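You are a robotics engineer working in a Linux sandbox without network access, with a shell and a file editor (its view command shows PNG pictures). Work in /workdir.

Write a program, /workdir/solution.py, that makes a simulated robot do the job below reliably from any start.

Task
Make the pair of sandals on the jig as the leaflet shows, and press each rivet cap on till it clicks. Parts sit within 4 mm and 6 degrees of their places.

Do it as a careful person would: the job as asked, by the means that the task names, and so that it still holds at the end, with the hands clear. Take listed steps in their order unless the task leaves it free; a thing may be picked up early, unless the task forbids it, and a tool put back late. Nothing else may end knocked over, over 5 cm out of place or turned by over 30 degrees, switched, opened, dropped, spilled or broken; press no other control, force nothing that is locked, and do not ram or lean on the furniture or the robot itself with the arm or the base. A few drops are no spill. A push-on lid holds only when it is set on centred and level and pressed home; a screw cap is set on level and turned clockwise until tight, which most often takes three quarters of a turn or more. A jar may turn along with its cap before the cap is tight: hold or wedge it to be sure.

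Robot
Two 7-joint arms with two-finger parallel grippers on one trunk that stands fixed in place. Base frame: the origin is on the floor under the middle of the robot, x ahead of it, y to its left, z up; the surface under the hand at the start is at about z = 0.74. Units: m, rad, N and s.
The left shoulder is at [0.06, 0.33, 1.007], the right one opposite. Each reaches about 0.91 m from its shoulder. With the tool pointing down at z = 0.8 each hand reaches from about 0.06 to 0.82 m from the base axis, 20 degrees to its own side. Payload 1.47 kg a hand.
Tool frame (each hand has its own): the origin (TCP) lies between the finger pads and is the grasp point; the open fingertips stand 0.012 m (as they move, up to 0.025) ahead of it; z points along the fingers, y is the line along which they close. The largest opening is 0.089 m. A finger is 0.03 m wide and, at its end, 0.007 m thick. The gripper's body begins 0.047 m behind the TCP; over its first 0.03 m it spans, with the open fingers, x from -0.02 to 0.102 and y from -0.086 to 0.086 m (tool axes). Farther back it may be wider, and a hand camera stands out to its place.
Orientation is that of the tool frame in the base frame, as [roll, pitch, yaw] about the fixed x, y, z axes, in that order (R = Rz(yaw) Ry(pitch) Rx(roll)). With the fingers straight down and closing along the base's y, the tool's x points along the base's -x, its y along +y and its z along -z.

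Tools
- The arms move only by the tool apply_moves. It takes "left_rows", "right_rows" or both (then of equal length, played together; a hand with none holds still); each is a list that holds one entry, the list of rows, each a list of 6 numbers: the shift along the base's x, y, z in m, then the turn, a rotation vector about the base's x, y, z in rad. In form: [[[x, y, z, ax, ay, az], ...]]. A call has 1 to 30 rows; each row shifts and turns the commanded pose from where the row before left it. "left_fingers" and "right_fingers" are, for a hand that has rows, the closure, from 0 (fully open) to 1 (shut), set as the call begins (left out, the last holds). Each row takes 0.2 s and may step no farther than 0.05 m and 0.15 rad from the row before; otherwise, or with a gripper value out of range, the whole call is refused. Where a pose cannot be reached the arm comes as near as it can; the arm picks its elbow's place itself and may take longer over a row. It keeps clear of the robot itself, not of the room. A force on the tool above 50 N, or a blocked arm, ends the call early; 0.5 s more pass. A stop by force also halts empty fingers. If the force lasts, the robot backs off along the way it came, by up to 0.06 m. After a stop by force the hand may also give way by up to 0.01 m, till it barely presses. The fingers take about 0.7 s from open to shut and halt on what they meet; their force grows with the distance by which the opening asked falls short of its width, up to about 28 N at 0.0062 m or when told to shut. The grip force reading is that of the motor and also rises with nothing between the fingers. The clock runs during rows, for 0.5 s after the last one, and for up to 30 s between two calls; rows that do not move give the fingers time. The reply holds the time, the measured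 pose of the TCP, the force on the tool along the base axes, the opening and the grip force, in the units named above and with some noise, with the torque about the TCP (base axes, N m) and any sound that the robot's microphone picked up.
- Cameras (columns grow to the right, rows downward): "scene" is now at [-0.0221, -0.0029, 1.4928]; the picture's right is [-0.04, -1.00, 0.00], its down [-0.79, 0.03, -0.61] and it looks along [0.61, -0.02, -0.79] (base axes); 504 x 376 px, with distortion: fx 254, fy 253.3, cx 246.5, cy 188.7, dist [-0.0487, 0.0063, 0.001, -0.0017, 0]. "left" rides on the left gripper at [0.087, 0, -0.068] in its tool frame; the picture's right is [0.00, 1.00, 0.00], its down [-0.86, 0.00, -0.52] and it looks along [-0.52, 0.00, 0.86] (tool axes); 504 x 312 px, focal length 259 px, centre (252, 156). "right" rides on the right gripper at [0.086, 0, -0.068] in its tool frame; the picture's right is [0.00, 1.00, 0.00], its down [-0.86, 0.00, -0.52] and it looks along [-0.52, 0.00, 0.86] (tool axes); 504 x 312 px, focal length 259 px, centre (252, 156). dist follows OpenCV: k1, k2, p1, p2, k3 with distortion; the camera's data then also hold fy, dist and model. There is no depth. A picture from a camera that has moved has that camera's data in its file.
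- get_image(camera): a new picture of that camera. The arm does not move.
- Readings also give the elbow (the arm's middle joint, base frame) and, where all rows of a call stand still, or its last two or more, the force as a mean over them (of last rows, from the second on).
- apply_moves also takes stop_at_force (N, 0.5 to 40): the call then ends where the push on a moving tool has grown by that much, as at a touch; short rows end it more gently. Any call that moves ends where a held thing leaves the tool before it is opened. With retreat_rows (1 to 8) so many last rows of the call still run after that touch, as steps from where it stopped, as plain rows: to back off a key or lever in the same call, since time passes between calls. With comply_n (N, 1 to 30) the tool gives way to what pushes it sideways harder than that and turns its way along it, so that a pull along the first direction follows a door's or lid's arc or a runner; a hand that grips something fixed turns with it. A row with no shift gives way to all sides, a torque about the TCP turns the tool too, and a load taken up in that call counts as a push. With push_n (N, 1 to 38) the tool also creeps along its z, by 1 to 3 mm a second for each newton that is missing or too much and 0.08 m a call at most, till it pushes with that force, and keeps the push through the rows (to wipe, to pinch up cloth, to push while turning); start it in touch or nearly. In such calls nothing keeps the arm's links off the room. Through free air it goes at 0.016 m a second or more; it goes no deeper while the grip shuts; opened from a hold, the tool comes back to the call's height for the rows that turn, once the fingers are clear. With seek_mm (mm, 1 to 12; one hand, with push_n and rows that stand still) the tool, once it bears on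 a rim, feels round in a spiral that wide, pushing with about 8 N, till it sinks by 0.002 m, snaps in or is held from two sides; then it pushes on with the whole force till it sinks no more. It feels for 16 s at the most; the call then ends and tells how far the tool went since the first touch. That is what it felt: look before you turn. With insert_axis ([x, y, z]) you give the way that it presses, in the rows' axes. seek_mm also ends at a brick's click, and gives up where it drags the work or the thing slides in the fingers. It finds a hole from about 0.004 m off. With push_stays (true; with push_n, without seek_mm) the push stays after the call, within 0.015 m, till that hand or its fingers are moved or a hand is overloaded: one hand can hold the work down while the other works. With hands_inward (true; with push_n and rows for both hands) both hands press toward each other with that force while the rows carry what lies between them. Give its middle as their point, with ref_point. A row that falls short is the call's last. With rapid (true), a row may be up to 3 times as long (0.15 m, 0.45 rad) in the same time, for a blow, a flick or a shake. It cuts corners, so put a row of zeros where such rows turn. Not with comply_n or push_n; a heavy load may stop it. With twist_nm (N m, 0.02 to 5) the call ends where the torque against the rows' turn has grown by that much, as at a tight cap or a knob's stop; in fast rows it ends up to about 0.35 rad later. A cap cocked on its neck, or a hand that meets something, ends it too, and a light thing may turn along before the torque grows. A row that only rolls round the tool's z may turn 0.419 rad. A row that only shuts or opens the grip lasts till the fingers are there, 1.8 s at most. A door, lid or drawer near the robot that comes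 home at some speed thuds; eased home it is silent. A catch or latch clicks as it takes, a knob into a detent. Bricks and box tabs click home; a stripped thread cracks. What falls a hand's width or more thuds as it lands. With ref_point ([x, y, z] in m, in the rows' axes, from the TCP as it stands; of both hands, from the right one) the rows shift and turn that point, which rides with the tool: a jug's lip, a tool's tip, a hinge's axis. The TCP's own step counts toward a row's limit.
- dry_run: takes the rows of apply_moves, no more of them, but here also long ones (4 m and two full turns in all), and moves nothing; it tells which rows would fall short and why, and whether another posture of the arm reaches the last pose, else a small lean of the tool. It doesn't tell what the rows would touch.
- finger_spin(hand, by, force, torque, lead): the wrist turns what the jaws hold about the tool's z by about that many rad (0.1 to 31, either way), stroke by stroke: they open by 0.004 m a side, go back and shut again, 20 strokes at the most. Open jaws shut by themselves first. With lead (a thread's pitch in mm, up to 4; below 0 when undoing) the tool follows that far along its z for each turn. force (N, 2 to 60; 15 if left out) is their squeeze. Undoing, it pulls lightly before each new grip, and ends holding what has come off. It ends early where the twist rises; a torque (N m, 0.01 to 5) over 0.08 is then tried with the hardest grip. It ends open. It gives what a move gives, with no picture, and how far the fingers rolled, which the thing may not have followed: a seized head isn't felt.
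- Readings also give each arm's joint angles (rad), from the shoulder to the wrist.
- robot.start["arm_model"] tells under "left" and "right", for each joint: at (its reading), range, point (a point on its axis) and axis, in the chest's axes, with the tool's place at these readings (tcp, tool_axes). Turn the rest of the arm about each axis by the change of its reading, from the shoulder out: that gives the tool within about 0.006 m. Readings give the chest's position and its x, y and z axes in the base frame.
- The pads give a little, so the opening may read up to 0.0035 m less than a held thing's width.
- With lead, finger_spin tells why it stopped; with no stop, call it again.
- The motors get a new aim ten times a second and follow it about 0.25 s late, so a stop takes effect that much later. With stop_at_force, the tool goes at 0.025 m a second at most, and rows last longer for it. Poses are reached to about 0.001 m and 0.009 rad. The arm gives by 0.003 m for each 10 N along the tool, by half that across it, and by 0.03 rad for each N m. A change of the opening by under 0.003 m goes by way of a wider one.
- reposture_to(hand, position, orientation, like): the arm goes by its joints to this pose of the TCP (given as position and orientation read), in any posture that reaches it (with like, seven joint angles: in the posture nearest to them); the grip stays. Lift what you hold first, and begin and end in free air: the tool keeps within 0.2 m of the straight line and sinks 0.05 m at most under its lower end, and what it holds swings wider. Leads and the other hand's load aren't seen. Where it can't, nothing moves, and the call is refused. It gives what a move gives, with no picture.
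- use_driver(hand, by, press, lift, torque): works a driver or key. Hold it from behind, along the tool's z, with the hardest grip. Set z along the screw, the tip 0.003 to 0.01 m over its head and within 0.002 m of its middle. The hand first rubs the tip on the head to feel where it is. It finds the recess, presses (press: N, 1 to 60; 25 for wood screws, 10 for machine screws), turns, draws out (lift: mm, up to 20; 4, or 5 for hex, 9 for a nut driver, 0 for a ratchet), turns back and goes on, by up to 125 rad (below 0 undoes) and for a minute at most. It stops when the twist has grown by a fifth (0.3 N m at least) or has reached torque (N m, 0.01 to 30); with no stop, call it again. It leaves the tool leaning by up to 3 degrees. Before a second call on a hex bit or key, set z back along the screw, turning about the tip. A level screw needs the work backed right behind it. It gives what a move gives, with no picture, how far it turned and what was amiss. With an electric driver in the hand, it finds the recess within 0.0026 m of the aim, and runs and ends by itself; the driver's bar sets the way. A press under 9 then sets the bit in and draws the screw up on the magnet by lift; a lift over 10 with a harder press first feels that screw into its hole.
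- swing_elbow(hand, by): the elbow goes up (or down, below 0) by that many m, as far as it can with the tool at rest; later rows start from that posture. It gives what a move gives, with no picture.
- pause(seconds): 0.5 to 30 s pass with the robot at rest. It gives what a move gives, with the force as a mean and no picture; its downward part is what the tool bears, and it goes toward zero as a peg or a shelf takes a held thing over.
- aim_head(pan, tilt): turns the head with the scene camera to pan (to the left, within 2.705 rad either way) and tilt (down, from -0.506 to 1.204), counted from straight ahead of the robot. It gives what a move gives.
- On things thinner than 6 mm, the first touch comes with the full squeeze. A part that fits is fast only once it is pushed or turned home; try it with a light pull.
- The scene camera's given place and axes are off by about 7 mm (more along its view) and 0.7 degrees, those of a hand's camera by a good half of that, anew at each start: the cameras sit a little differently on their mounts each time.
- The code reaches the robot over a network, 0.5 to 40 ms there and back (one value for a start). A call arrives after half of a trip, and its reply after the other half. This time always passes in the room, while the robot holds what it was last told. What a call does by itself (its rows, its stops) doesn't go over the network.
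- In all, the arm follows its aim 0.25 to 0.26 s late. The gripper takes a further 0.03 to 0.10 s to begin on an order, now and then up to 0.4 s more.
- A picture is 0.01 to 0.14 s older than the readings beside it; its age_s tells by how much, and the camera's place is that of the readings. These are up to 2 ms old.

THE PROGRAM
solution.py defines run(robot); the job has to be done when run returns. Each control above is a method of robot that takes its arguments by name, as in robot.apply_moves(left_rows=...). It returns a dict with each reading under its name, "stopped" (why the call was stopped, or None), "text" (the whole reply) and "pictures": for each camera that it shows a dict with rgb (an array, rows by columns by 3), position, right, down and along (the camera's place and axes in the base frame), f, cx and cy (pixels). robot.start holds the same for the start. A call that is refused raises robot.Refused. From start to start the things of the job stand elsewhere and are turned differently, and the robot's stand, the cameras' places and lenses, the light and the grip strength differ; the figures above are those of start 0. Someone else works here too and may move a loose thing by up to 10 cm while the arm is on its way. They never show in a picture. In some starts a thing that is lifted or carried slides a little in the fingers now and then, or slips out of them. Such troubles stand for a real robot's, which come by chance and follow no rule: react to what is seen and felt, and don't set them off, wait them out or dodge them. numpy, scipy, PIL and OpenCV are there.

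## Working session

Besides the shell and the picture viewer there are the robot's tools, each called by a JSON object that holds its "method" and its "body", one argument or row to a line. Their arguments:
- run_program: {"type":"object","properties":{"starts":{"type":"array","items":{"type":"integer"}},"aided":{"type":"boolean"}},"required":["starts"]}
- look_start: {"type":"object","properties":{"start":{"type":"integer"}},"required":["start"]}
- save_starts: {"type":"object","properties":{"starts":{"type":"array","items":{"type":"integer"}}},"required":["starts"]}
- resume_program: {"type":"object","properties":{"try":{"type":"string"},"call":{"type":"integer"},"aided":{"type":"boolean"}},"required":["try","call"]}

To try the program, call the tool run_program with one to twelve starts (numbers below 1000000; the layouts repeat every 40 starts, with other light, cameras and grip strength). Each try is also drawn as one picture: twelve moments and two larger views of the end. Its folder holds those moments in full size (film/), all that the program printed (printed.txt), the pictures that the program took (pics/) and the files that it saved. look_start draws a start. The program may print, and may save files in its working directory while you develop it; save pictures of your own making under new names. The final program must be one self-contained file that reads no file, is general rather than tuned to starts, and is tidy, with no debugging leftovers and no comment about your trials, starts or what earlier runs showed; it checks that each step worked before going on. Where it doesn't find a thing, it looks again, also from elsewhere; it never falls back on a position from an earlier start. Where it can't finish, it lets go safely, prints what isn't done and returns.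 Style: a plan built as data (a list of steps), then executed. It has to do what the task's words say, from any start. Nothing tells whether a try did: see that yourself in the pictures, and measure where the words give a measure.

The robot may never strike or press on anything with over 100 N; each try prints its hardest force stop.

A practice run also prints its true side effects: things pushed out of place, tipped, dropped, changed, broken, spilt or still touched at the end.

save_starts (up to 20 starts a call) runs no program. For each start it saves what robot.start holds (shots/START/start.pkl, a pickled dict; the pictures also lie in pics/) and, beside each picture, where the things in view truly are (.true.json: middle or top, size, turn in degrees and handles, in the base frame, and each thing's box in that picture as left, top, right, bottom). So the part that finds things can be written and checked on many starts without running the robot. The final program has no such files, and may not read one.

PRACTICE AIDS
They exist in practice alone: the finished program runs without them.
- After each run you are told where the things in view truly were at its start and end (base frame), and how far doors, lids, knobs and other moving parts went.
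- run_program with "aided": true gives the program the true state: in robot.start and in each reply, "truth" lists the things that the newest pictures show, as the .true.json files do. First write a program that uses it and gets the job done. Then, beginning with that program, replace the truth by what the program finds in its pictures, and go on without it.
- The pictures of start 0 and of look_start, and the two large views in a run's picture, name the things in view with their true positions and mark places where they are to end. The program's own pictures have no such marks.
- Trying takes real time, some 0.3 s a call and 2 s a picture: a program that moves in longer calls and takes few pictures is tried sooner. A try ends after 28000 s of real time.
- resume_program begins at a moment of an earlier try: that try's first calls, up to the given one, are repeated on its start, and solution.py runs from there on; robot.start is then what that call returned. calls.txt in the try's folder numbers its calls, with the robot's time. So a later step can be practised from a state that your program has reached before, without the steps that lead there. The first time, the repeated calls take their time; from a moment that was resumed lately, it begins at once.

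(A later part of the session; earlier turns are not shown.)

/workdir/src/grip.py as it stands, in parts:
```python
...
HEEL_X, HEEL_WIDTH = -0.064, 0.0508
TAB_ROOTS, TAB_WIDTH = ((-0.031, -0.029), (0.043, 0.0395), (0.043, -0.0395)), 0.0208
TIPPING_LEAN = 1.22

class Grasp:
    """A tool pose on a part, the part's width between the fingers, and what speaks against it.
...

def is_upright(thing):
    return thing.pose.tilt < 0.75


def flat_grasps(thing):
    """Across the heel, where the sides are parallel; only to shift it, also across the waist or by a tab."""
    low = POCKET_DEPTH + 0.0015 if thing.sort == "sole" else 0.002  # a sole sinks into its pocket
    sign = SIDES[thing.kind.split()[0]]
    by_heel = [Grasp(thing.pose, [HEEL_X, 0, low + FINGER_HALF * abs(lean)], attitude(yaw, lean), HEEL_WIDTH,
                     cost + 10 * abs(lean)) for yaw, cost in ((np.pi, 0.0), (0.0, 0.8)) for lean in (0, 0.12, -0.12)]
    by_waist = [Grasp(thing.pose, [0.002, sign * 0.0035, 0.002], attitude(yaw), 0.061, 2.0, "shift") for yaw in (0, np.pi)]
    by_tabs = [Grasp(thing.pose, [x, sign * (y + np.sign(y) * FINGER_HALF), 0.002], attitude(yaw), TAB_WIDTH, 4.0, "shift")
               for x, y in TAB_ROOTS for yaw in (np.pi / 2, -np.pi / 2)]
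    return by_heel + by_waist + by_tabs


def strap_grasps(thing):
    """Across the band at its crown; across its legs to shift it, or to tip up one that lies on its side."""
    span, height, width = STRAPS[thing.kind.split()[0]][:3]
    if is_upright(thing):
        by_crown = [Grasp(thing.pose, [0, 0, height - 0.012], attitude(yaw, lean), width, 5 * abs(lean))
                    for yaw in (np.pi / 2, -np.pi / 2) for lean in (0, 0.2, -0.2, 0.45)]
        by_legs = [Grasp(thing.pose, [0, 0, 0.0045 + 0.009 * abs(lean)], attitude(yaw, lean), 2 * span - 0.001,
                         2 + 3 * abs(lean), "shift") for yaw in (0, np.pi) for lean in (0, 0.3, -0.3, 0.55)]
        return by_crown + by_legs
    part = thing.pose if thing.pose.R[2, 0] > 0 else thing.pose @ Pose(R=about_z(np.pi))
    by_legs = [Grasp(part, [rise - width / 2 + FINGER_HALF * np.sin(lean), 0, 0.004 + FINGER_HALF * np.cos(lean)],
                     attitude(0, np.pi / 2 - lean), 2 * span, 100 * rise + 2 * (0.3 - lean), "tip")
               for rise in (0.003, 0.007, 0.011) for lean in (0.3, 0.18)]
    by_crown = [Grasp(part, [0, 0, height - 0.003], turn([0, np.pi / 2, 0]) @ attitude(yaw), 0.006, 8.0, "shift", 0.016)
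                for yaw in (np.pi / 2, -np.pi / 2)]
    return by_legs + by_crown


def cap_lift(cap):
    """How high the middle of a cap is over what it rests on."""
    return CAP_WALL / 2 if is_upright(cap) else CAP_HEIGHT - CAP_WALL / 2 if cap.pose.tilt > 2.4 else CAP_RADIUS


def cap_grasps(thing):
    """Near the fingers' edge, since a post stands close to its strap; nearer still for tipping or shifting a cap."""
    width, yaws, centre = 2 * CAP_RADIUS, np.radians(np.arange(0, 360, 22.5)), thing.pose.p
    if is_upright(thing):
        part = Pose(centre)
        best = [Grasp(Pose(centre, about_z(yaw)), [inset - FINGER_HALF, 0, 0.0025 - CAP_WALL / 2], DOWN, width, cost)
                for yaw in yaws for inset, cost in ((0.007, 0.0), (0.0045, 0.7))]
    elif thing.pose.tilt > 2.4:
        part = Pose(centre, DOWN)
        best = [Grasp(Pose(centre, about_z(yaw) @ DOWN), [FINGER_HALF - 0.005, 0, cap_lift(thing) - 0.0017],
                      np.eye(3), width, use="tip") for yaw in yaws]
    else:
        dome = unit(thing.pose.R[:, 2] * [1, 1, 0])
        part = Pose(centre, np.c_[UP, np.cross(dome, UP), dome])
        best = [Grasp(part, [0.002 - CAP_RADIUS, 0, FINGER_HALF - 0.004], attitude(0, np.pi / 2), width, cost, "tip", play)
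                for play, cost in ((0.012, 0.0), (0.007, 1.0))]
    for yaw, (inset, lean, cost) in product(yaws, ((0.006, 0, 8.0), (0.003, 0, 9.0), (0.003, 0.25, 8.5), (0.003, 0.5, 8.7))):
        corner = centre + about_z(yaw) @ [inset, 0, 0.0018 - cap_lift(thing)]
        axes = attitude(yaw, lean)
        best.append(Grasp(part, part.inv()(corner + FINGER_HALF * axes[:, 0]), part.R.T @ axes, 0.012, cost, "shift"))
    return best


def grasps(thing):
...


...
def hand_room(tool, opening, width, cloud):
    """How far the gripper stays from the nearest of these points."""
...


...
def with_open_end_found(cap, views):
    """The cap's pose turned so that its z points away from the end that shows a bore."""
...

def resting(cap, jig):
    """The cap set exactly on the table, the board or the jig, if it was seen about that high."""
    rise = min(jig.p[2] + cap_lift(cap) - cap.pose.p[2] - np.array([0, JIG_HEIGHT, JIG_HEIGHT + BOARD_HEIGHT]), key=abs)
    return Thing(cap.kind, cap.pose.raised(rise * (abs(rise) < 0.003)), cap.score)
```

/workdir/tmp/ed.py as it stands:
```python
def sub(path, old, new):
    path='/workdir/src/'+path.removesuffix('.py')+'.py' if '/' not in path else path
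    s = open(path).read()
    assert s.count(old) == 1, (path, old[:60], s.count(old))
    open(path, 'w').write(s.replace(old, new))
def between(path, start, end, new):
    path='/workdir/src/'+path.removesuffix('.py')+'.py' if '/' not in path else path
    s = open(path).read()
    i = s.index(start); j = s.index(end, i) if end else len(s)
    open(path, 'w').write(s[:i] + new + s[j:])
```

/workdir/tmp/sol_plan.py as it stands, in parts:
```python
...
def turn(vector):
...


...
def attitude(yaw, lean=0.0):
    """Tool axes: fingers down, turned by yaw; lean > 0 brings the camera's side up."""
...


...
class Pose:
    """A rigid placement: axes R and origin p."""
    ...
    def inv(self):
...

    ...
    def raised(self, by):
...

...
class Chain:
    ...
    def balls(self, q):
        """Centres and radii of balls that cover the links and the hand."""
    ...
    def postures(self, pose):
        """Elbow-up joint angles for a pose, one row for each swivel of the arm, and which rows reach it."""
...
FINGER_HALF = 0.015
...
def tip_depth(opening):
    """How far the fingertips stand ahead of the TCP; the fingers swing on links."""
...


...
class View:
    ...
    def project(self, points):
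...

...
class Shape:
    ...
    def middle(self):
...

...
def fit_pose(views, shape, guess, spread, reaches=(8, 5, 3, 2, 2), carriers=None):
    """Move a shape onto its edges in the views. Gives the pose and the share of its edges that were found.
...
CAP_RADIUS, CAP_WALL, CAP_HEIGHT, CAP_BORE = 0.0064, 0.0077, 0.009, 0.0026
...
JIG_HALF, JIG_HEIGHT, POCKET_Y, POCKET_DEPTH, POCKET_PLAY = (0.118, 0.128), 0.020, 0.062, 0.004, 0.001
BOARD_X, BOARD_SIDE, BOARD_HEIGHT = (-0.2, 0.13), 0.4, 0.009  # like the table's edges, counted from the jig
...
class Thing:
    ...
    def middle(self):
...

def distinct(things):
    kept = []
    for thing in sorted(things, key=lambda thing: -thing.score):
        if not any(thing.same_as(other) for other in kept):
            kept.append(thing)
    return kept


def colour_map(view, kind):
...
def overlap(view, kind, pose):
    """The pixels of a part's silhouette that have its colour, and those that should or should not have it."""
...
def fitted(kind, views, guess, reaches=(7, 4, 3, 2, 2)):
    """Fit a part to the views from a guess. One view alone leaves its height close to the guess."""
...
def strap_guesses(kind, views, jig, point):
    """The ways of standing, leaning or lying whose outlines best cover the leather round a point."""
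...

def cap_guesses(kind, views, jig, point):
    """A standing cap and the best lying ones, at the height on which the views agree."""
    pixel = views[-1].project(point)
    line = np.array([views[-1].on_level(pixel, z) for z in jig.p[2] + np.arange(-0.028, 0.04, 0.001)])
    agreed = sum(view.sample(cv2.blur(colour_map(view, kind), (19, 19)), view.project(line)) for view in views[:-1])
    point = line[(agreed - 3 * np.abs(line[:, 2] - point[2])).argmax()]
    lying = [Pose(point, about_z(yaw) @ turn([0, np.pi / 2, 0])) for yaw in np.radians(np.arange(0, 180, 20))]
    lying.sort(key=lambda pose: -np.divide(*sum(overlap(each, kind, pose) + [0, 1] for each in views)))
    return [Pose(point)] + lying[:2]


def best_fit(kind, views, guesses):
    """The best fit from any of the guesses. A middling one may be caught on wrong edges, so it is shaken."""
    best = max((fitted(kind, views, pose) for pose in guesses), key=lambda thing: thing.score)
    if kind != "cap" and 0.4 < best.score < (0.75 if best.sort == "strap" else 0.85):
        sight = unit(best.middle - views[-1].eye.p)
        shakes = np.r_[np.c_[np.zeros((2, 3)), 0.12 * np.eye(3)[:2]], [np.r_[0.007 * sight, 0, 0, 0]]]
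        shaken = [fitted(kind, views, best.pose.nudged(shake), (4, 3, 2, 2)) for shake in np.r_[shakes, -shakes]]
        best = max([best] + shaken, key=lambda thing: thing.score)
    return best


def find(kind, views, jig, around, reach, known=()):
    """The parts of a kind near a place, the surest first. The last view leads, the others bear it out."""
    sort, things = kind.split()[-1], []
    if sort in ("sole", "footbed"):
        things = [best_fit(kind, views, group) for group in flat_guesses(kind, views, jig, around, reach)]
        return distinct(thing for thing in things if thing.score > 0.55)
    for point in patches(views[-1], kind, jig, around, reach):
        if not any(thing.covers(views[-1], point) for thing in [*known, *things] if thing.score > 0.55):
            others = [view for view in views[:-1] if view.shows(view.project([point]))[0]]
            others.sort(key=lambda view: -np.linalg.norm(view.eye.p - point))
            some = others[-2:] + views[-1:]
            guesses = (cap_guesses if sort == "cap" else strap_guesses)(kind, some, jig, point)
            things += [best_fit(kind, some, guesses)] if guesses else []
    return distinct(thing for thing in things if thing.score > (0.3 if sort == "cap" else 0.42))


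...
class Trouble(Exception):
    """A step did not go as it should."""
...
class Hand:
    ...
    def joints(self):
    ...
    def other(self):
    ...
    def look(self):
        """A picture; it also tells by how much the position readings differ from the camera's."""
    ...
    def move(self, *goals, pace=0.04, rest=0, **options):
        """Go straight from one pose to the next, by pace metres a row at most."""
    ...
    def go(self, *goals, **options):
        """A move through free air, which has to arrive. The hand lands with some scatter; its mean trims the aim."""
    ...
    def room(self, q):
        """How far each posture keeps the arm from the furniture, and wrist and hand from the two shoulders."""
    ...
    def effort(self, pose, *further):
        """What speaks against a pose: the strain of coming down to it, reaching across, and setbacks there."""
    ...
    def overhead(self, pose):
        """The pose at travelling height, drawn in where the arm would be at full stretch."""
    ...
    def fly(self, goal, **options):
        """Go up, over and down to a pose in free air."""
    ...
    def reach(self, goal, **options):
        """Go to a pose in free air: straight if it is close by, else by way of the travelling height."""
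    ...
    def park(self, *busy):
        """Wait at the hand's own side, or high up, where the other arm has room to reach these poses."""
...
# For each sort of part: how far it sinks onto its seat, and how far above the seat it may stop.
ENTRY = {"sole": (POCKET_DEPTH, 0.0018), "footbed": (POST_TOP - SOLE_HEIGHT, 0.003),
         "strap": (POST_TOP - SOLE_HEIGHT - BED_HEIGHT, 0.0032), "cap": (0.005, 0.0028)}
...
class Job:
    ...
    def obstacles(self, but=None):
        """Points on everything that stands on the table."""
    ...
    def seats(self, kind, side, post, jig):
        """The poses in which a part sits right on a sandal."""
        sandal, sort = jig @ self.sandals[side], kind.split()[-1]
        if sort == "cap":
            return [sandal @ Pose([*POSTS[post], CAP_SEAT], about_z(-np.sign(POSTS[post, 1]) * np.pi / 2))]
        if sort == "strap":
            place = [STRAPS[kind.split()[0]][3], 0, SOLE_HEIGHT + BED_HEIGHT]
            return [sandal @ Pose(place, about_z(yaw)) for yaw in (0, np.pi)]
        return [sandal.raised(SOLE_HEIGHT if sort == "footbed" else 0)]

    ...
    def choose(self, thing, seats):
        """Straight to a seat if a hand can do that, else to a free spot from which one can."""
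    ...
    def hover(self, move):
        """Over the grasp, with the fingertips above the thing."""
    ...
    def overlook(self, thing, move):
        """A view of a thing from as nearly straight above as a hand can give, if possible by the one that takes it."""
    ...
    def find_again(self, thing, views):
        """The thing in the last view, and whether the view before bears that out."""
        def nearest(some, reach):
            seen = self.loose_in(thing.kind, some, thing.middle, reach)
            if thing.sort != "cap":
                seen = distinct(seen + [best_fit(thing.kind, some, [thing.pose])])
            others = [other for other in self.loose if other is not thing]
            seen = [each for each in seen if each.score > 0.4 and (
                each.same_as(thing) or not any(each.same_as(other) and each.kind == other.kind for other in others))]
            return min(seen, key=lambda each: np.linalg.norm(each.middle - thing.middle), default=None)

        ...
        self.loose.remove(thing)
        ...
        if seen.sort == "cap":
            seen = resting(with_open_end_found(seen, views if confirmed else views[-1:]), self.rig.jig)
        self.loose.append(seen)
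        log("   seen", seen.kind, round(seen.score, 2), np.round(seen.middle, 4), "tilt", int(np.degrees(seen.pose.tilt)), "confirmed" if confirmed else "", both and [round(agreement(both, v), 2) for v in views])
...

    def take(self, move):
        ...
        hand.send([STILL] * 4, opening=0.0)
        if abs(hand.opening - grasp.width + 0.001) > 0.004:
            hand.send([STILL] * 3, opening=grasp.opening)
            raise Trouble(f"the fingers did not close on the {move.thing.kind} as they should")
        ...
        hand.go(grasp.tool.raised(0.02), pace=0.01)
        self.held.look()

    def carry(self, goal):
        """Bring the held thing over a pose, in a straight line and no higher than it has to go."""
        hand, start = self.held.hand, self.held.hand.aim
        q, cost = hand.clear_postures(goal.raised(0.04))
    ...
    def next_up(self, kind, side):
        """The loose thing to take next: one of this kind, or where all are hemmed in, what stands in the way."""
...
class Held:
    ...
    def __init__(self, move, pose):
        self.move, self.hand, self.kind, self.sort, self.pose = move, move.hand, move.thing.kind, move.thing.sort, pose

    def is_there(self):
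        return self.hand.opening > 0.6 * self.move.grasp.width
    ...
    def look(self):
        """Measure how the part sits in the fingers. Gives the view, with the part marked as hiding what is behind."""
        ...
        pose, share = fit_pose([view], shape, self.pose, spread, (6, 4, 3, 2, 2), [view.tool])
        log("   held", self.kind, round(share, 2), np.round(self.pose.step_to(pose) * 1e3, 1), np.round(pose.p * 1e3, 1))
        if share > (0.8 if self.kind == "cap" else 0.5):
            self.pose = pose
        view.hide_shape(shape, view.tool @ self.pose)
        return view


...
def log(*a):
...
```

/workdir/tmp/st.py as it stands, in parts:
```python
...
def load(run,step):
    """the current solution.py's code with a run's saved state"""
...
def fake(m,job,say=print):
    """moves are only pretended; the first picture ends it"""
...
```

View /workdir/runs/030_start75/film.png

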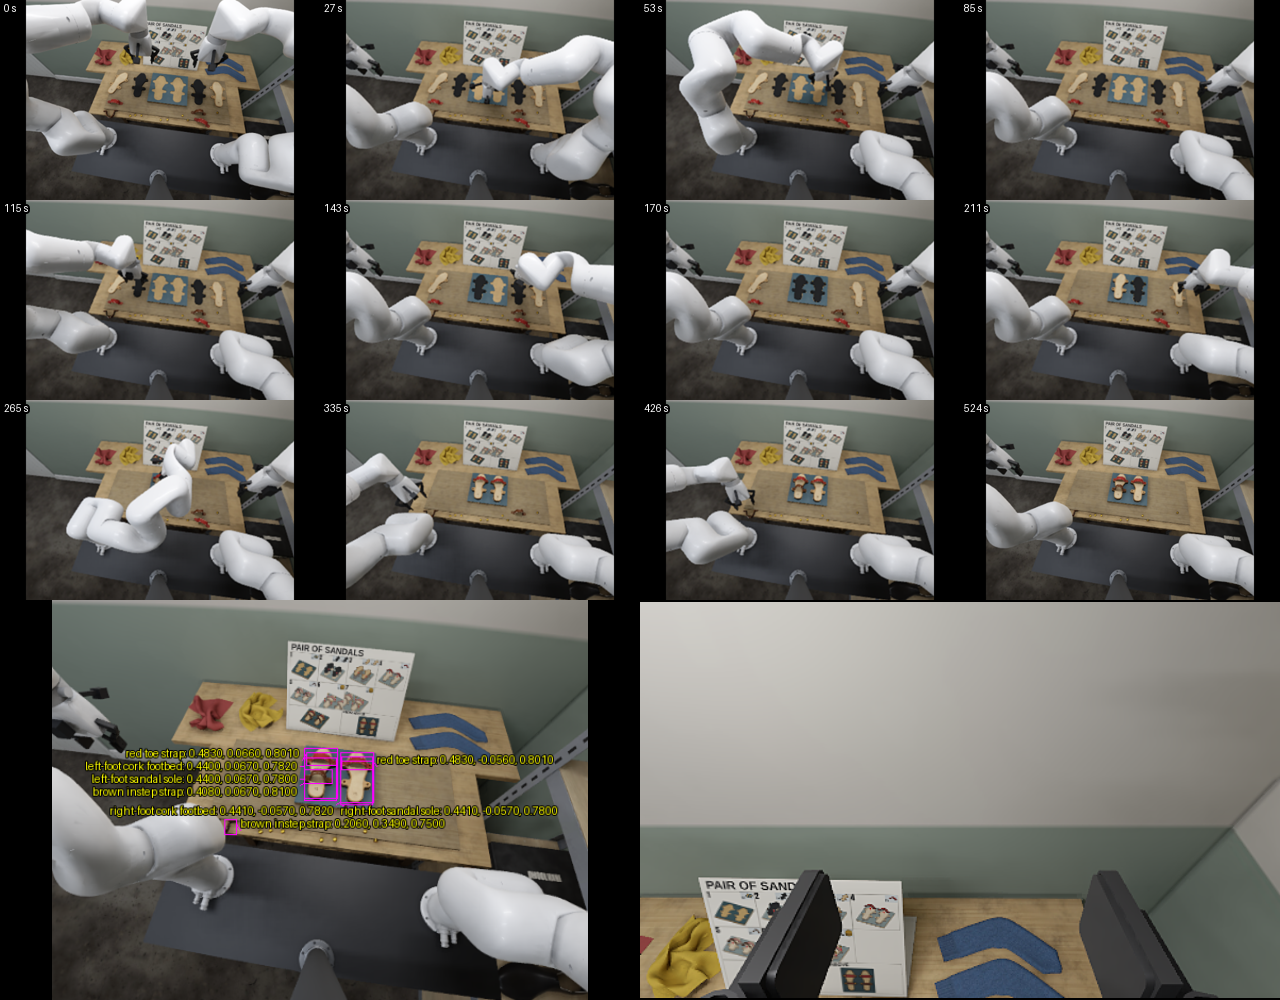

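```bash
cd /workdir && cat > tmp/b.py <<'EOF'
import re,glob,numpy as np,collections
d=collections.defaultdict(list)
for f in sorted(glob.glob('/workdir/runs/*/log.txt')):
    if int(f.split('/')[-2][:3])<19: continue
    L=[l for l in open(f).read().splitlines() if not l.startswith('   t') and 'pic' not in l]; kind=None
    for i,l in enumerate(L):
        m=re.match(r'   held (.*?) [\d.]+ \[',l)
        if m: kind=m[1].split()[-1]
        m=re.match(r'   inserted \[.*?\] \[(.*?)\]',l)
        if m and i+1<len(L):
            z=float(m[1].split()[2]); nx=L[i+1]
            if nx.startswith('   check'):
                d[kind,'bad' if L[i+2].startswith('TROUBLE') else 'ok'].append(z)
            elif nx.startswith('   held'): d[kind,'again'].append(z)
for k,v in sorted(d.items()): print(k,len(v),np.sort(v)[[0,len(v)//2]],np.sort(v)[-10:])
EOF
python3 tmp/b.py; grep -h "   check" runs/0{28,29,30}*/log.txt | awk '{k=$3; h=$(NF-1); a=$NF; if(h>mh[k])mh[k]=h; if(!(k in ma)||a<ma[k])ma[k]=a} END{for(k in mh)print k,mh[k],ma[k]}'
```

```text
('footbed', 'again') 10 [15.8 16.7] [15.8 15.9 16.  16.3 16.5 16.7 17.9 18.1 18.5 18.6]
('footbed', 'ok') 53 [-1.   0.3] [0.6 0.6 0.6 0.7 0.7 0.7 0.8 0.8 1.1 1.1]
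('sole', 'again') 9 [2.9 3.8] [2.9 3.3 3.5 3.8 3.8 3.8 3.9 4.  4.1]
('sole', 'bad') 3 [-0.5  1.4] [-0.5  1.4  1.4]
('sole', 'ok') 56 [-0.6  0.3] [0.5 0.6 0.6 0.6 0.7 0.8 0.8 0.9 0.9 1. ]
('strap', 'again') 11 [3.6 8.6] [ 6.5  7.4  7.6  8.1  8.6  9.4 10.2 10.4 10.6 11.1]
('strap', 'ok') 97 [-2.7  0.6] [1.6 1.6 1.6 1.7 1.7 1.8 1.9 2.  2.  3.3]
footbed 1.1 0.95
strap 3.4 0.72
sole 4.0 0.56
```

```bash
cd /workdir && cat > tmp/e.py <<'EOF'
from ed import *
sub('job','(POCKET_DEPTH, 0.0018)','(POCKET_DEPTH, 0.0012)')
sub('grip','''TAB_ROOTS, TAB_WIDTH = ((-0.031, -0.029), (0.043, 0.0395), (0.043, -0.0395)), 0.0208
''','''TAB_WIDTH = 0.0208
''')
sub('grip','''    by_tabs = [Grasp(thing.pose, [x, sign * (y + np.sign(y) * FINGER_HALF), 0.002], attitude(yaw), TAB_WIDTH, 4.0, "shift")
               for x, y in TAB_ROOTS for yaw in (np.pi / 2, -np.pi / 2)]
''','''    tabs = ((-0.031, -0.044, 4.0), (0.043, 0.0535, 9.0), (0.043, -0.0535, 9.0))  # the toe's tabs are short and taper
    by_tabs = [Grasp(thing.pose, [x, sign * y, 0.002], attitude(yaw), TAB_WIDTH, cost, "shift")
               for x, y, cost in tabs for yaw in (np.pi / 2, -np.pi / 2)]
''')
between('grip','    by_crown = [Grasp(part, [0, 0, height - 0.003]','def cap_lift','''    lying = turn([0, np.pi / 2, 0])
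    leaning = [Grasp(part, [0.002 - width / 2 + FINGER_HALF * np.sin(lean), 0,
                            0.004 + FINGER_HALF * np.cos(lean) + past_ears * np.tan(lean)],
                     lying @ attitude(yaw, lean), 2 * span - 0.001, 4 + 3 * lean, "shift")
               for yaw, past_ears in ((0.0, width / 2 + 0.007), (np.pi, 0.0)) for lean in (0.4, 0.65)]
    sag = (height - 0.0062) * (1 - np.sqrt(1 - (FINGER_HALF / (span - 0.0027)) ** 2))
    by_crown = [Grasp(part, [0.003 - width / 2, 0, height - (0.0027 + sag) / 2], lying @ attitude(yaw), 0.0027 + sag, 8.0, "shift")
                for yaw in (np.pi / 2, -np.pi / 2)]
    return by_legs + leaning + by_crown


''')
# cap height
between('grip','def cap_lift','def cap_grasps','')
between('grip','def resting','','')
sub('grip','''def is_upright(thing):
    return thing.pose.tilt < 0.75


''','')
sub('find','''def distinct(things):''','''def is_upright(thing):
    return thing.pose.tilt < 0.75


def cap_lift(cap):
    """How high the middle of a cap is over what it rests on."""
    return CAP_WALL / 2 if is_upright(cap) else CAP_HEIGHT - CAP_WALL / 2 if cap.pose.tilt > 2.4 else CAP_RADIUS


def rise_to_rest(cap, jig):
    """By how much a cap would have to rise to rest on the table, the board or the jig, whichever is nearest."""
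    floors = jig.p[2] - np.array([0, JIG_HEIGHT, JIG_HEIGHT + BOARD_HEIGHT])
    return min(floors + cap_lift(cap) - cap.pose.p[2], key=abs)


def distinct(things):''')
sub('find','''def cap_guesses(kind, views, jig, point):
    """A standing cap and the best lying ones, at the height on which the views agree."""
    pixel = views[-1].project(point)
''','''def cap_at(views, jig, point):
    """The cap at a point. Standing and lying look much alike, so the height on which the views agree counts too."""
    pixel = views[-1].project(point)
''')
sub('find','colour_map(view, kind), (19, 19))','colour_map(view, "cap"), (19, 19))')
sub('find','''sum(overlap(each, kind, pose) + [0, 1] for each in views)))
    return [Pose(point)] + lying[:2]
''','''sum(overlap(each, "cap", pose) + [0, 1] for each in views)))
    return max((fitted("cap", views, pose) for pose in [Pose(point)] + lying[:2]),
               key=lambda cap: cap.score - 30 * min(abs(rise_to_rest(cap, jig)), 0.003) * (len(views) > 1))
''')
sub('find','''    if kind != "cap" and 0.4 <''','''    if 0.4 <''')
sub('find','''            guesses = (cap_guesses if sort == "cap" else strap_guesses)(kind, some, jig, point)
            things += [best_fit(kind, some, guesses)] if guesses else []
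''','''            if sort == "cap":
                things.append(cap_at(some, jig, point))
            elif guesses := strap_guesses(kind, some, jig, point):
                things.append(best_fit(kind, some, guesses))
''')
sub('job','''            seen = resting(with_open_end_found(seen, views if confirmed else views[-1:]), self.rig.jig)
''','''            seen = with_open_end_found(seen, views if confirmed else views[-1:])
            rise = rise_to_rest(seen, self.rig.jig)
            seen.pose = seen.pose.raised(rise if abs(rise) < 0.003 else 0)
''')
sub('job','''        if abs(hand.opening - grasp.width + 0.001) > 0.004:
''','''        if abs(hand.opening - grasp.width) > (0.0045 if grasp.use == "shift" else min(0.004, 0.14 * grasp.width)):
''')
sub('job','''        self.held.look()

    def carry''','''        self.held.look()
        if move.to_seat and not self.held.measured:
            raise Trouble(f"the {self.held.kind} does not sit in the fingers as it should")

    def carry''')
sub('job','''        log("   held", self.kind''','''        if share < 0.75 and self.kind != "cap":
            wide = fit_pose([view], shape, self.pose, spread * [3, 2, 2, 2, 2, 4], (20, 12, 6, 4, 3, 2, 2), [view.tool])
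            pose, share = wide if wide[1] > share + 0.1 else (pose, share)
        log("   held", self.kind''')
sub('job','''            self.pose = pose
        view.hide''','''            self.pose = pose
        self.measured = share > 0.5
        view.hide''')
sub('job','''move.thing.kind, move.thing.sort, pose
''','''move.thing.kind, move.thing.sort, pose
        self.measured = False
''')
s=open('/workdir/src/grip.py').read().rstrip('\n')+'\n'; open('/workdir/src/grip.py','w').write(s)
EOF
python3 tmp/e.py && python3 build.py grip,job dev && python3 --version && cat > tmp/a.py <<'EOF'
from st import *
m,job=load('030_start75',50+1); fake(m,job)
t=job.next_up('brown strap','right'); print(t.middle.round(3),t.pose.R.round(2),t.score, job.rig.jig.p)
cloud=job.obstacles(t)
for g in m.grasps(t):
    tips=g.tool([[x,0,m.tip_depth(g.width)] for x in (-0.015,0.015)])
    print(g.use,round(g.cost,1),g.tool.p.round(3),g.tool.R[:,2].round(2),g.tool.R[:,0].round(2),'room',round(m.hand_room(g.tool,g.opening,g.width,cloud),4),[round(float(h.effort(g.tool)),1) for h in job.hands.values()],t.pose.inv()(tips).round(4).tolist(),g.width)
mv=job.choose(t,job.seats(t.kind,'right',None,job.rig.jig)); print(mv.hand.side,mv.grasp.cost,mv.goal.p,mv.goal.R[:,2])
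try: job.overlook(t,mv)
except Pic: pass
mv.hand.other.park(mv.grasp.tool,mv.goal); mv.hand.reach(job.hover(mv)); mv.hand.go(mv.grasp.tool); print('at grasp',mv.hand.joints.round(1)); mv.hand.fly(mv.goal.raised(0.05))
EOF
python3 tmp/a.py
```

```text
1905 lines
Python 3.13.15
[0.206 0.35  0.753] [[-0.01  0.19 -0.98]
 [-0.04 -0.98 -0.19]
 [-1.    0.04  0.02]] 0.8217152490902544 [0.44022914 0.00557689 0.76892218]
tip 0.3 [0.205 0.35  0.771] [ 0.28  0.02 -0.96] [-0.94 -0.19 -0.28] room 0.0092 [inf, inf] [[-0.0019, -0.0, 0.004], [0.007, -0.0, 0.0327]] 0.0534
tip 0.5 [0.207 0.351 0.77 ] [ 0.17 -0.   -0.99] [-0.97 -0.19 -0.16] room 0.0059 [inf, inf] [[0.0016, 0.0, 0.004], [0.007, -0.0, 0.0335]] 0.0534
tip 0.7 [0.205 0.35  0.775] [ 0.28  0.02 -0.96] [-0.94 -0.19 -0.28] room 0.0129 [inf, inf] [[-0.0059, -0.0, 0.004], [0.003, -0.0, 0.0327]] 0.0534
tip 0.9 [0.207 0.351 0.774] [ 0.17 -0.   -0.99] [-0.97 -0.19 -0.16] room 0.0091 [inf, inf] [[-0.0024, -0.0, 0.004], [0.003, 0.0, 0.0335]] 0.0534
tip 1.1 [0.205 0.351 0.779] [ 0.28  0.02 -0.96] [-0.94 -0.19 -0.28] room 0.0167 [inf, inf] [[-0.0099, 0.0, 0.004], [-0.001, 0.0, 0.0327]] 0.0534
tip 1.3 [0.207 0.351 0.778] [ 0.17 -0.   -0.99] [-0.97 -0.19 -0.16] room 0.0129 [inf, inf] [[-0.0064, 0.0, 0.004], [-0.001, 0.0, 0.0335]] 0.0534
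shift 5.2 [0.213 0.352 0.771] [-0.39 -0.11 -0.91] [-0.9  -0.16  0.4 ] room 0.0101 [inf, inf] [[0.008, -0.0, 0.0112], [-0.0037, -0.0, 0.0388]] 0.0524
shift 6.0 [0.214 0.352 0.771] [-0.6  -0.15 -0.79] [-0.78 -0.13  0.62] room 0.012 [inf, inf] [[0.008, 0.0, 0.0169], [-0.0102, -0.0, 0.0408]] 0.0524
shift 5.2 [0.203 0.35  0.771] [ 0.37  0.04 -0.93] [0.91 0.19 0.37] room 0.011 [inf, inf] [[0.008, -0.0, 0.0316], [-0.0037, 0.0, 0.004]] 0.0524
shift 6.0 [0.201 0.349 0.772] [ 0.59  0.08 -0.81] [0.79 0.17 0.59] room 0.0159 [inf, inf] [[0.008, 0.0, 0.0279], [-0.0102, 0.0, 0.004]] 0.0524
shift 8.0 [0.189 0.347 0.771] [-0.01 -0.04 -1.  ] [ 0.19 -0.98  0.04] room 0.0217 [inf, inf] [[0.007, -0.015, 0.0408], [0.007, 0.015, 0.0408]] 0.011562760108088089
shift 8.0 [0.189 0.347 0.771] [-0.01 -0.04 -1.  ] [-0.19  0.98 -0.04] room 0.0217 [inf, inf] [[0.007, 0.015, 0.0408], [0.007, -0.015, 0.0408]] 0.011562760108088089Traceback (most recent call last):
  File "/workdir/tmp/a.py", line 8, in <module>
    mv=job.choose(t,job.seats(t.kind,'right',None,job.rig.jig)); print(mv.hand.side,mv.grasp.cost,mv.goal.p,mv.goal.R[:,2])
                                                                       ^^^^^^^
AttributeError: 'NoneType' object has no attribute 'hand'
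```

```bash
cd /workdir && cat > tmp/a.py <<'EOF'
from st import *
np.set_printoptions(linewidth=200,suppress=True)
m,job=load('030_start75',50+1); fake(m,job)
t=job.next_up('brown strap','right')
G=m.grasps(t)
for g in G[6:8]:
    for h in job.hands.values():
        for pose in (g.tool,h.overhead(g.tool)):
            q,ok=h.chain.postures(pose); print('      ',h.side,pose.p.round(3),ok.sum(),h.room(q)[ok].round(2))
            if h.side=='left': print(q[[2,5,8,11,14]].round(2))
h=job.hands['left']; print(h.chain.low,h.chain.high,h.chain.points.round(3))
EOF
python3 tmp/a.py
```

```text
       left [0.213 0.352 0.771] 13 [-0.03 -0.03 -0.03 -0.03 -0.03 -0.03 -0.03 -0.03 -0.03 -0.03 -0.03 -0.03 -0.03]
[[ 0.81 -0.59 -1.2   2.95 -0.62  1.01 -2.68]
 [ 0.33 -0.34 -0.6   2.98 -0.21  0.88 -2.99]
 [-0.18 -0.29  0.    2.98  0.05  0.86  3.1 ]
 [-0.7  -0.33  0.6   2.97  0.29  0.89  2.92]
 [-1.19 -0.59  1.2   2.94  0.69  1.05  2.61]]
       left [0.213 0.352 0.884] 8 [-0.03 -0.03 -0.03 -0.03 -0.03 -0.03 -0.03 -0.03]
[[ 1.06 -1.45 -1.2   2.76 -0.81  1.83 -2.17]
 [ 0.42 -0.8  -0.6   2.83 -0.29  1.44 -2.8 ]
 [-0.19 -0.67  0.    2.84  0.03  1.39  3.12]
 [-0.81 -0.8   0.6   2.82  0.35  1.47  2.76]
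 [-1.64 -1.87  1.2   2.71  0.92  2.23  1.89]]
       right [0.213 0.352 0.771] 0 []
       right [0.192 0.293 0.884] 17 [-0.04 -0.04 -0.04 -0.04 -0.04 -0.04 -0.04 -0.04 -0.04 -0.04 -0.04 -0.04 -0.04 -0.04 -0.04 -0.04 -0.04]
       left [0.214 0.352 0.771] 2 [-0. -0.]
[[ 1.01 -0.04 -1.2   2.77 -0.    1.05  3.14]
 [ 0.41 -0.02 -0.6   2.77  0.03  1.05  3.11]
 [-0.18 -0.01  0.    2.77  0.04  1.05  3.1 ]
 [-0.78 -0.02  0.6   2.77  0.05  1.05  3.1 ]
 [-1.37 -0.04  1.2   2.77  0.08  1.05  3.07]]
       left [0.214 0.352 0.884] 7 [-0. -0. -0. -0. -0. -0. -0.]
[[ 1.49 -2.08 -1.2   2.51 -0.75  2.39 -1.62]
 [ 0.42 -0.44 -0.6   2.68 -0.13  1.51 -2.96]
 [-0.19 -0.37  0.    2.68  0.03  1.5   3.12]
 [-0.8  -0.44  0.6   2.67  0.19  1.52  2.91]
 [-1.87 -2.03  1.2   2.51  0.74  2.42  1.61]]
       right [0.214 0.352 0.771] 0 []
       right [0.179 0.269 0.884] 17 [-0.02 -0.02 -0.02 -0.02 -0.02 -0.02 -0.02 -0.02 -0.02 -0.02 -0.02 -0.02 -0.02 -0.02 -0.02 -0.02 -0.02]
[-3.05433 -2.02458 -3.05433 -0.05236 -3.05433 -1.65806 -3.05433] [3.05433 2.05949 3.05433 3.15905 3.05433 3.10669 3.05433] [[0.06  0.33  1.007]
 [0.06  0.33  1.007]
 [0.011 0.371 1.293]
 [0.057 0.348 1.304]
 [0.368 0.192 1.261]
 [0.368 0.192 1.261]
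 [0.435 0.156 1.164]]
```

```bash
cd /workdir && cat > tmp/a.py <<'EOF'
from st import *
np.set_printoptions(linewidth=200,suppress=True)
m,job=load('030_start75',50+1); fake(m,job)
t=job.next_up('brown strap','right')
G=m.grasps(t); h=job.hands['left']
for g in G[6:8]:
    for pose in (g.tool,h.overhead(g.tool)):
        q,ok=h.chain.postures(pose); c,r=h.chain.balls(q[[8]]); sh=h.chain.points[1]
        away=np.maximum(c[0]-sh,[-np.inf,-np.inf,0]); print((np.linalg.norm(away,axis=1)-r-0.11).round(3)[5:], c[0,5:,2].round(2))
EOF
python3 tmp/a.py; grep -h -o -E "(would meet|keeps clear|out of reach|near the robot)[^;]{0,120}" runs/0{2,3}*/log.txt | sort | uniq -c | sort -rn | head; grep -n -B3 -E "would meet|itself" runs/028*/log.txt | cut -c1-260 | head -50; cat src/devtail.py | sed -n 1,133p
```

```text
[ 0.025  0.006  0.078  0.036  0.056 -0.029  0.046  0.049  0.027] [1.03 1.03 0.98 0.85 0.91 0.87 0.82 0.83 0.78]
[ 0.066  0.048  0.093  0.036  0.056 -0.029  0.046  0.049  0.027] [1.14 1.14 1.09 0.97 1.02 0.98 0.94 0.94 0.89]
[ 0.086  0.069  0.128  0.057  0.089 -0.003  0.059  0.062  0.029] [1.01 1.01 0.95 0.84 0.89 0.88 0.82 0.82 0.78]
[ 0.112  0.095  0.133  0.057  0.089 -0.003  0.059  0.062  0.029] [1.13 1.12 1.06 0.95 1.   0.99 0.93 0.93 0.89]
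     18 out of reach, approached as far as the arm can': 'row 1 (row 1: the arm would meet the other arm
      3 out of reach
      1 out of reach, approached as far as the arm can': 'row 3 (row 3: the arm would meet the other arm
runs/028_start68/log.txt-294-== red strap on the left sandal (step 8, call 214, cpu 60)
runs/028_start68/log.txt-295-   t297.4 apply r n1 p[ 0.4251 -0.1074  0.8829] w0.0888 f[-0.6 -0.2  0.5] q[ 0.2 -0.   0.4  2.3 -0.   0.8  0.6]   
runs/028_start68/log.txt-296-   t299.5 repos r n0 p[0.2789 0.3075 0.8833] w0.0888 f[-1.3  0.1  0. ] q[ 1.3  0.6  0.   1.6 -0.5  0.7  1.1]   
runs/028_start68/log.txt:297:   t300.2 apply r n3 p[0.278  0.3078 0.8732] w0.0888 f[-0.3 -0.1  0.3] q[ 1.3  0.6  0.   1.6 -0.5  0.7  1.2] {'right_fingers': 0.0}  {'right hand out of reach, approached as far as the arm can': 'row 1 (row 1: the arm would meet th
--
runs/028_start68/log.txt-333-   check red strap 0.89 [  0.1  -1.   -0.5 -20.3   1.4   0.7] high 0.6 0.9
runs/028_start68/log.txt-334-== red strap on the right sandal (step 9, call 242, cpu 70)
runs/028_start68/log.txt-335-   t344.9 repos r n0 p[0.2783 0.3079 0.8843] w0.0886 f[-0.4 -0.6 -0.6] q[ 1.3  0.6  0.   1.6 -0.5  0.7  1.1]   
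runs/028_start68/log.txt:336:   t346.5 apply r n3 p[0.2792 0.3074 0.871 ] w0.0886 f[-0.5  0.  -0.2] q[ 1.3  0.6  0.   1.6 -0.5  0.7  1.2] {'right_fingers': 0.0}  {'right hand out of reach, approached as far as the arm can': 'row 1 (row 1: the arm would meet th
--
runs/028_start68/log.txt-647-   [pic v101 left]
runs/028_start68/log.txt-648-      bore [0. 0. 1.] [array([], dtype=float64), array([-0.33])]
runs/028_start68/log.txt-649-   seen cap 0.92 [ 0.2626 -0.3528  0.7438] tilt 0  None
runs/028_start68/log.txt:650:   t744.7 apply l n6 p[ 0.2761 -0.3462  0.7962] w0.0402 f[-0.4  0.4  0.3] q[ 1.2  1.1 -0.1  0.9  0.3  1.1 -1.6] {'left_fingers': 0.551}  {'left hand out of reach, approached as far as the arm can': 'row 3 (row 3: the arm would meet
runs/028_start68/log.txt-651-TROUBLE the left hand did not arrive: out of reach
runs/028_start68/log.txt:652:   t745.4 apply l n3 p[ 0.2761 -0.3449  0.7999] w0.0402 f[0.5 1.1 0.1] q[ 1.2  1.1 -0.1  0.9  0.3  1.1 -1.6]   {'left hand out of reach, approached as far as the arm can': 'row 1 (row 1: the arm would meet the other arm; short by 0
runs/028_start68/log.txt:653:   t748.9 apply l n3 p[ 0.2761 -0.3451  0.8001] w0.0402 f[0.4 0.2 0. ] q[ 1.2  1.1 -0.1  0.9  0.3  1.1 -1.6]   {'left hand out of reach, approached as far as the arm can': 'row 1 (row 1: the arm would meet the other arm; short by 0
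runs/028_start68/log.txt-654-TROUBLE the left hand finds no clear way
runs/028_start68/log.txt:655:   t750.2 apply l n3 p[ 0.2761 -0.3451  0.8001] w0.0402 f[ 0.5 -0.5  0.5] q[ 1.2  1.1 -0.1  0.9  0.3  1.1 -1.6]   {'left hand out of reach, approached as far as the arm can': 'row 1 (row 1: the arm would meet the other arm; short b
runs/028_start68/log.txt:656:   t754.2 apply l n3 p[ 0.2761 -0.3451  0.8001] w0.0402 f[ 0.7 -0.7 -0.3] q[ 1.2  1.1 -0.1  0.9  0.3  1.1 -1.6]   {'left hand out of reach, approached as far as the arm can': 'row 1 (row 1: the arm would meet the other arm; short b
runs/028_start68/log.txt-657-TROUBLE the left hand finds no clear way
runs/028_start68/log.txt:658:   t755.5 apply l n3 p[ 0.2761 -0.3451  0.8001] w0.0402 f[-0.2  0.3 -0.2] q[ 1.2  1.1 -0.1  0.9  0.3  1.1 -1.6]   {'left hand out of reach, approached as far as the arm can': 'row 1 (row 1: the arm would meet the other arm; short b
runs/028_start68/log.txt:659:   t759.5 apply l n3 p[ 0.2761 -0.3451  0.8001] w0.0402 f[0.  0.6 0.2] q[ 1.2  1.1 -0.1  0.9  0.3  1.1 -1.6]   {'left hand out of reach, approached as far as the arm can': 'row 1 (row 1: the arm would meet the other arm; short by 0
runs/028_start68/log.txt-660-TROUBLE the left hand finds no clear way
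runs/028_start68/log.txt:661:   t760.7 apply l n3 p[ 0.2761 -0.3451  0.8001] w0.0402 f[ 0.1 -0.4  0. ] q[ 1.2  1.1 -0.1  0.9  0.3  1.1 -1.6]   {'left hand out of reach, approached as far as the arm can': 'row 1 (row 1: the arm would meet the other arm; short b
runs/028_start68/log.txt:662:   t764.4 apply l n3 p[ 0.2761 -0.3451  0.8001] w0.0402 f[0.6 1.  0.2] q[ 1.2  1.1 -0.1  0.9  0.3  1.1 -1.6]   {'left hand out of reach, approached as far as the arm can': 'row 1 (row 1: the arm would meet the other arm; short by 0
runs/028_start68/log.txt-663-TROUBLE the left hand finds no clear way
runs/028_start68/log.txt:664:   t765.6 apply l n3 p[ 0.2761 -0.3451  0.8001] w0.0402 f[-0.2  0.4 -0.3] q[ 1.2  1.1 -0.1  0.9  0.3  1.1 -1.6]   {'left hand out of reach, approached as far as the arm can': 'row 1 (row 1: the arm would meet the other arm; short b
runs/028_start68/log.txt:665:   t769.2 apply l n3 p[ 0.2761 -0.3451  0.8001] w0.0402 f[ 0.5 -0.8  0.7] q[ 1.2  1.1 -0.1  0.9  0.3  1.1 -1.6]   {'left hand out of reach, approached as far as the arm can': 'row 1 (row 1: the arm would meet the other arm; short b
runs/028_start68/log.txt-666-TROUBLE the left hand finds no clear way
runs/028_start68/log.txt:667:   t770.5 apply l n3 p[ 0.2761 -0.3451  0.8001] w0.0402 f[-1.1 -0.2  0.3] q[ 1.2  1.1 -0.1  0.9  0.3  1.1 -1.6]   {'left hand out of reach, approached as far as the arm can': 'row 1 (row 1: the arm would meet the other arm; short b
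runs/028_start68/log.txt:668:   t774.2 apply l n3 p[ 0.2761 -0.3451  0.8001] w0.0402 f[0.1 0.6 0.3] q[ 1.2  1.1 -0.1  0.9  0.3  1.1 -1.6]   {'left hand out of reach, approached as far as the arm can': 'row 1 (row 1: the arm would meet the other arm; short by 0
runs/028_start68/log.txt-669-TROUBLE the left hand finds no clear way
runs/028_start68/log.txt:670:   t775.4 apply l n3 p[ 0.2761 -0.3451  0.8001] w0.0402 f[ 0.6 -0.2 -0.2] q[ 1.2  1.1 -0.1  0.9  0.3  1.1 -1.6]   {'left hand out of reach, approached as far as the arm can': 'row 1 (row 1: the arm would meet the other arm; short b
runs/028_start68/log.txt:671:   t779.8 apply l n3 p[ 0.2761 -0.3451  0.8001] w0.0402 f[-0.2 -0.1  0.5] q[ 1.2  1.1 -0.1  0.9  0.3  1.1 -1.6]   {'left hand out of reach, approached as far as the arm can': 'row 1 (row 1: the arm would meet the other arm; short b
runs/028_start68/log.txt-672-TROUBLE the left hand finds no clear way
runs/028_start68/log.txt:673:   t781.1 apply l n3 p[ 0.2761 -0.3451  0.8001] w0.0402 f[0.4 0.1 0.4] q[ 1.2  1.1 -0.1  0.9  0.3  1.1 -1.6]   {'left hand out of reach, approached as far as the arm can': 'row 1 (row 1: the arm would meet the other arm; short by 0
runs/028_start68/log.txt:674:   t781.9 apply l n3 p[ 0.2761 -0.3451  0.8001] w0.0402 f[ 0.  -0.1 -1. ] q[ 1.2  1.1 -0.1  0.9  0.3  1.1 -1.6]   {'left hand out of reach, approached as far as the arm can': 'row 1 (row 1: the arm would meet the other arm; short b


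# ---- development only
import pickle, time
_LOG = open("log.txt", "w")
_N = [0]


def log(*a):
    print(*a, file=_LOG, flush=True)


def _picture(self, camera):
    r = self.robot.get_image(camera=camera)
    _C[0] += 1
    pic = dict(r["pictures"][camera])
    h = self.hands.get(camera)
    pickle.dump((pic, {k: v for k, v in self.readings.items() if k not in ("pictures", "arm_model")}, r.get("truth"),
                 (h.mount, h.gains) if h else None, (self.jig.p, self.jig.R) if self.jig else None), open(f"v{_N[0]:03d}.pkl", "wb"))
    log(f"   [pic v{_N[0]:03d} {camera}]")
    _N[0] += 1
    return View(pic)


_call = Rig.call
_C = [0]


def _logged(self, control, **a):
    _C[0] += 1
    try:
        r = _call(self, control, **a)
    except Trouble as e:
        log("   REFUSED", control, a.get("hand"), np.round(a.get("position", 0), 3), np.round(a.get("orientation", 0), 2), np.round(a.get("like", 0), 1), str(e)[25:90])
        raise
    s = a.get("hand") or ("left" if "left_rows" in a else "right")
    h = self.hands[s]
    extra = {k: v for k, v in r.items() if k not in self.robot.start and k != "truth" and "mean force" not in k and "allow" not in k}
    opts = {k: (round(v, 3) if isinstance(v, float) else v) for k, v in a.items() if "rows" not in k and k not in ("hand", "position", "orientation", "like")}
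    log(f"   t{r['time']:.1f} {control[:5]} {s[0]} n{len(a.get(s + '_rows', [[]])[0])} p{np.round(h.pose.p, 4)} w{h.opening:.4f} f{h.reading('wrist_force')} q{np.round(h.joints, 1)}", opts or "", r["stopped"] or "", extra or "")
    return r


Rig.picture, Rig.call = _picture, _logged
np.set_printoptions(suppress=True, linewidth=200)
_RESUME, _UNTIL = None, None
_plan, _Job = plan, Job


def _mark(job, name):
    robot, readings = job.rig.robot, job.rig.readings
    job.rig.robot, job.rig.readings = None, {k: v for k, v in readings.items() if k not in ("pictures", "truth", "text")}
    index = [step[0] for step in _plan()].index(name) if isinstance(name, str) else name
    import io
    class P(pickle.Pickler):
        def persistent_id(self, o):
            if isinstance(o, Shape):
                return [k for k, v in SHAPES.items() if v is o][0]
            if isinstance(o, type) and o.__name__ in globals() and o.__module__ == Pose.__module__:
                return "class " + o.__name__
    with open(f"state{index:02d}.pkl", "wb") as f:
        P(f).dump(job)
    job.rig.robot, job.rig.readings = robot, readings
    return f"(step {index}, call {_C[0]}, cpu {time.process_time():.0f})"


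def _restore(data, robot):
    import io
    class U(pickle.Unpickler):
        def persistent_load(self, pid):
            return (_Job if pid == "class Job" else globals()[pid[6:]]) if pid.startswith("class ") else SHAPES[pid]
    job = U(io.BytesIO(data)).load()
    job.rig.robot, job.rig.readings = robot, robot.start or job.rig.readings
    return job


def _patch(job):
    job.rig.__dict__.setdefault("shunned", []); job.rig.__dict__.setdefault("heading", None); job.rig.__dict__.setdefault("berth", 0.0)


_recover, _T = Job.recover, [50]


def _recover_logged(job):
    log("   state", _T[0], _mark(job, _T[0]).replace("step", "at"))
    _T[0] += 1
    _recover(job)


Job.recover = _recover_logged


def _tip(job):
    """dev: only set upright what lies near the front edge"""
    front = lambda t: job.rig.jig.inv()(t.middle)[0] < -0.2
    done = []
    while True:
        todo = [t for t in job.loose if ((t.sort == "cap" and front(t)) or not is_upright(t)) and not any(np.linalg.norm(t.middle - p) < 0.012 for p in done)]
        if not todo: return
        thing = todo[0]
        for _ in range(4):
            move = job.approach(thing, job.seats(thing.kind, "left" if thing.middle[1] > 0 else "right", 0, job.rig.jig))
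            log("move", move.hand.side, thing.kind, "seat" if move.to_seat else "aside", np.round(move.goal.p, 3))
            if move.to_seat:
                done.append(move.thing.middle)
                break
            job.take(move)
            job.put_aside(move)
            thing = job.loose[-1]


_TIP, _PRE = False, ""


def run(robot):
    global _plan
    job = Job(robot)
    steps = plan()
    if _TIP:
        steps = steps[:4] + [("tip", _tip)]
        _plan = lambda: steps
    if _RESUME:
        import base64
        _C[0] = _RESUME[1]
        job = _restore(base64.b64decode(_RESUME[2]), robot)
        _patch(job)
    exec(_PRE)
    left_over = list(dropwhile(lambda step: carry_out(job, *step), steps[_RESUME[0] if _RESUME else 0:_UNTIL]))
    if left_over:
        with suppress(Trouble):
            job.withdraw()
    log("END", [step[0] for step in left_over][:1], job.rig.readings["time"], f"cpu {time.process_time():.0f}")
    print("Not done: " + left_over[0][0] if left_over else "Both sandals are made.")
```

```bash
cd /workdir && cat > tmp/e.py <<'EOF'
from ed import *
between('grip','    leaning = [Grasp','    sag = ','''    leaning = [Grasp(part, [0.002 - width / 2 + FINGER_HALF * np.sin(abs(slant)), 0,
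                            0.004 + FINGER_HALF * np.cos(slant) + (width / 2 + 0.007) * np.tan(max(slant, 0))],
                     lying @ attitude(yaw, slant * np.cos(yaw)), 2 * span - 0.001, 4 + 3 * abs(slant), "shift")
               for slant, yaw in ((0.5, 0.0), (0.5, np.pi), (0.8, 0.0), (-0.5, np.pi), (-0.8, np.pi))]
''')
sub('grip','for lean in (0, 0.3, -0.3, 0.55)]','for lean in (0, 0.3, -0.3, 0.6, -0.5)]')
EOF
python3 tmp/e.py && python3 build.py grip,job dev && cat > tmp/a.py <<'EOF'
from st import *
m,job=load('030_start75',50+1); fake(m,job)
t=job.next_up('brown strap','right'); print(t.middle.round(3),t.pose.R.round(2),t.score, job.rig.jig.p)
cloud=job.obstacles(t)
for g in m.grasps(t)[6:]:
    tips=g.tool([[x,0,m.tip_depth(g.width)] for x in (-0.015,0.015)])
    print(g.use,round(g.cost,1),g.tool.p.round(3),g.tool.R[:,2].round(2),g.tool.R[:,0].round(2),'room',round(m.hand_room(g.tool,g.opening,g.width,cloud),4),[round(float(h.effort(g.tool)),1) for h in job.hands.values()],t.pose.inv()(tips).round(4).tolist(),g.width)
mv=job.choose(t,job.seats(t.kind,'right',None,job.rig.jig)); print(mv.hand.side,mv.grasp.cost,mv.goal.p,mv.goal.R[:,2])
try: job.overlook(t,mv)
except Pic: pass
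mv.hand.other.park(mv.grasp.tool,mv.goal); mv.hand.reach(job.hover(mv)); mv.hand.go(mv.grasp.tool); print('at grasp',mv.hand.joints.round(1)); mv.hand.fly(mv.goal.raised(0.05))
EOF
python3 tmp/a.py;  python3 build.py grip,job dev run=030_start75 step=11 until=13
```

```text
1905 lines
[0.206 0.35  0.753] [[-0.01  0.19 -0.98]
 [-0.04 -0.98 -0.19]
 [-1.    0.04  0.02]] 0.8217152490902544 [0.44022914 0.00557689 0.76892218]
shift 5.5 [0.214 0.352 0.771] [-0.48 -0.12 -0.87] [-0.86 -0.15  0.49] room 0.0105 [inf, inf] [[0.008, 0.0, 0.0133], [-0.0064, -0.0, 0.0396]] 0.0524
shift 5.5 [0.214 0.352 0.771] [-0.48 -0.12 -0.87] [ 0.86  0.15 -0.49] room 0.0102 [1.0, inf] [[-0.0064, -0.0, 0.0396], [0.008, 0.0, 0.0133]] 0.0524
shift 6.4 [0.214 0.352 0.771] [-0.71 -0.16 -0.68] [-0.68 -0.1   0.73] room 0.0132 [1.7, inf] [[0.008, -0.0, 0.0215], [-0.0135, -0.0, 0.0424]] 0.0524
shift 5.5 [0.202 0.35  0.772] [ 0.46  0.06 -0.88] [0.87 0.18 0.46] room 0.0135 [inf, inf] [[0.008, 0.0, 0.0303], [-0.0064, 0.0, 0.004]] 0.0524
shift 6.4 [0.2   0.349 0.771] [ 0.7   0.11 -0.71] [0.69 0.16 0.71] room 0.0171 [inf, inf] [[0.008, -0.0, 0.0249], [-0.0135, -0.0, 0.004]] 0.0524
shift 8.0 [0.189 0.347 0.771] [-0.01 -0.04 -1.  ] [ 0.19 -0.98  0.04] room 0.0217 [inf, inf] [[0.007, -0.015, 0.0408], [0.007, 0.015, 0.0408]] 0.011562760108088089
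shift 8.0 [0.189 0.347 0.771] [-0.01 -0.04 -1.  ] [-0.19  0.98 -0.04] room 0.0217 [inf, inf] [[0.007, 0.015, 0.0408], [0.007, -0.015, 0.0408]] 0.011562760108088089
left 5.5 [0.39751608 0.28500795 0.77713983] [-0.47079814 -0.09054255 -0.87758256]
repos left [0.223 0.378 0.884] [-3.14 -0.45 -2.09] [-0.2 -0.7 -0.4  2.8  0.   1.3 -2.5]
repos left [0.361 0.256 0.989] [ 3.14  0.   -0.  ] [ 0.2 -0.6  0.   2.5 -0.   1.2  0.2]
repos left [0.214 0.352 0.884] [3.1  0.52 0.17] [-0.2 -0.5  0.   2.8  0.   1.4 -0. ]
at grasp [-0.2 -0.2  0.   2.9  0.   0.9 -0. ]
repos left [0.398 0.285 0.884] [-3.14  0.5   0.19] [0.1 0.1 0.  2.2 0.1 1.4 0.2]
resume 030_start75 call 247
1907 lines
```

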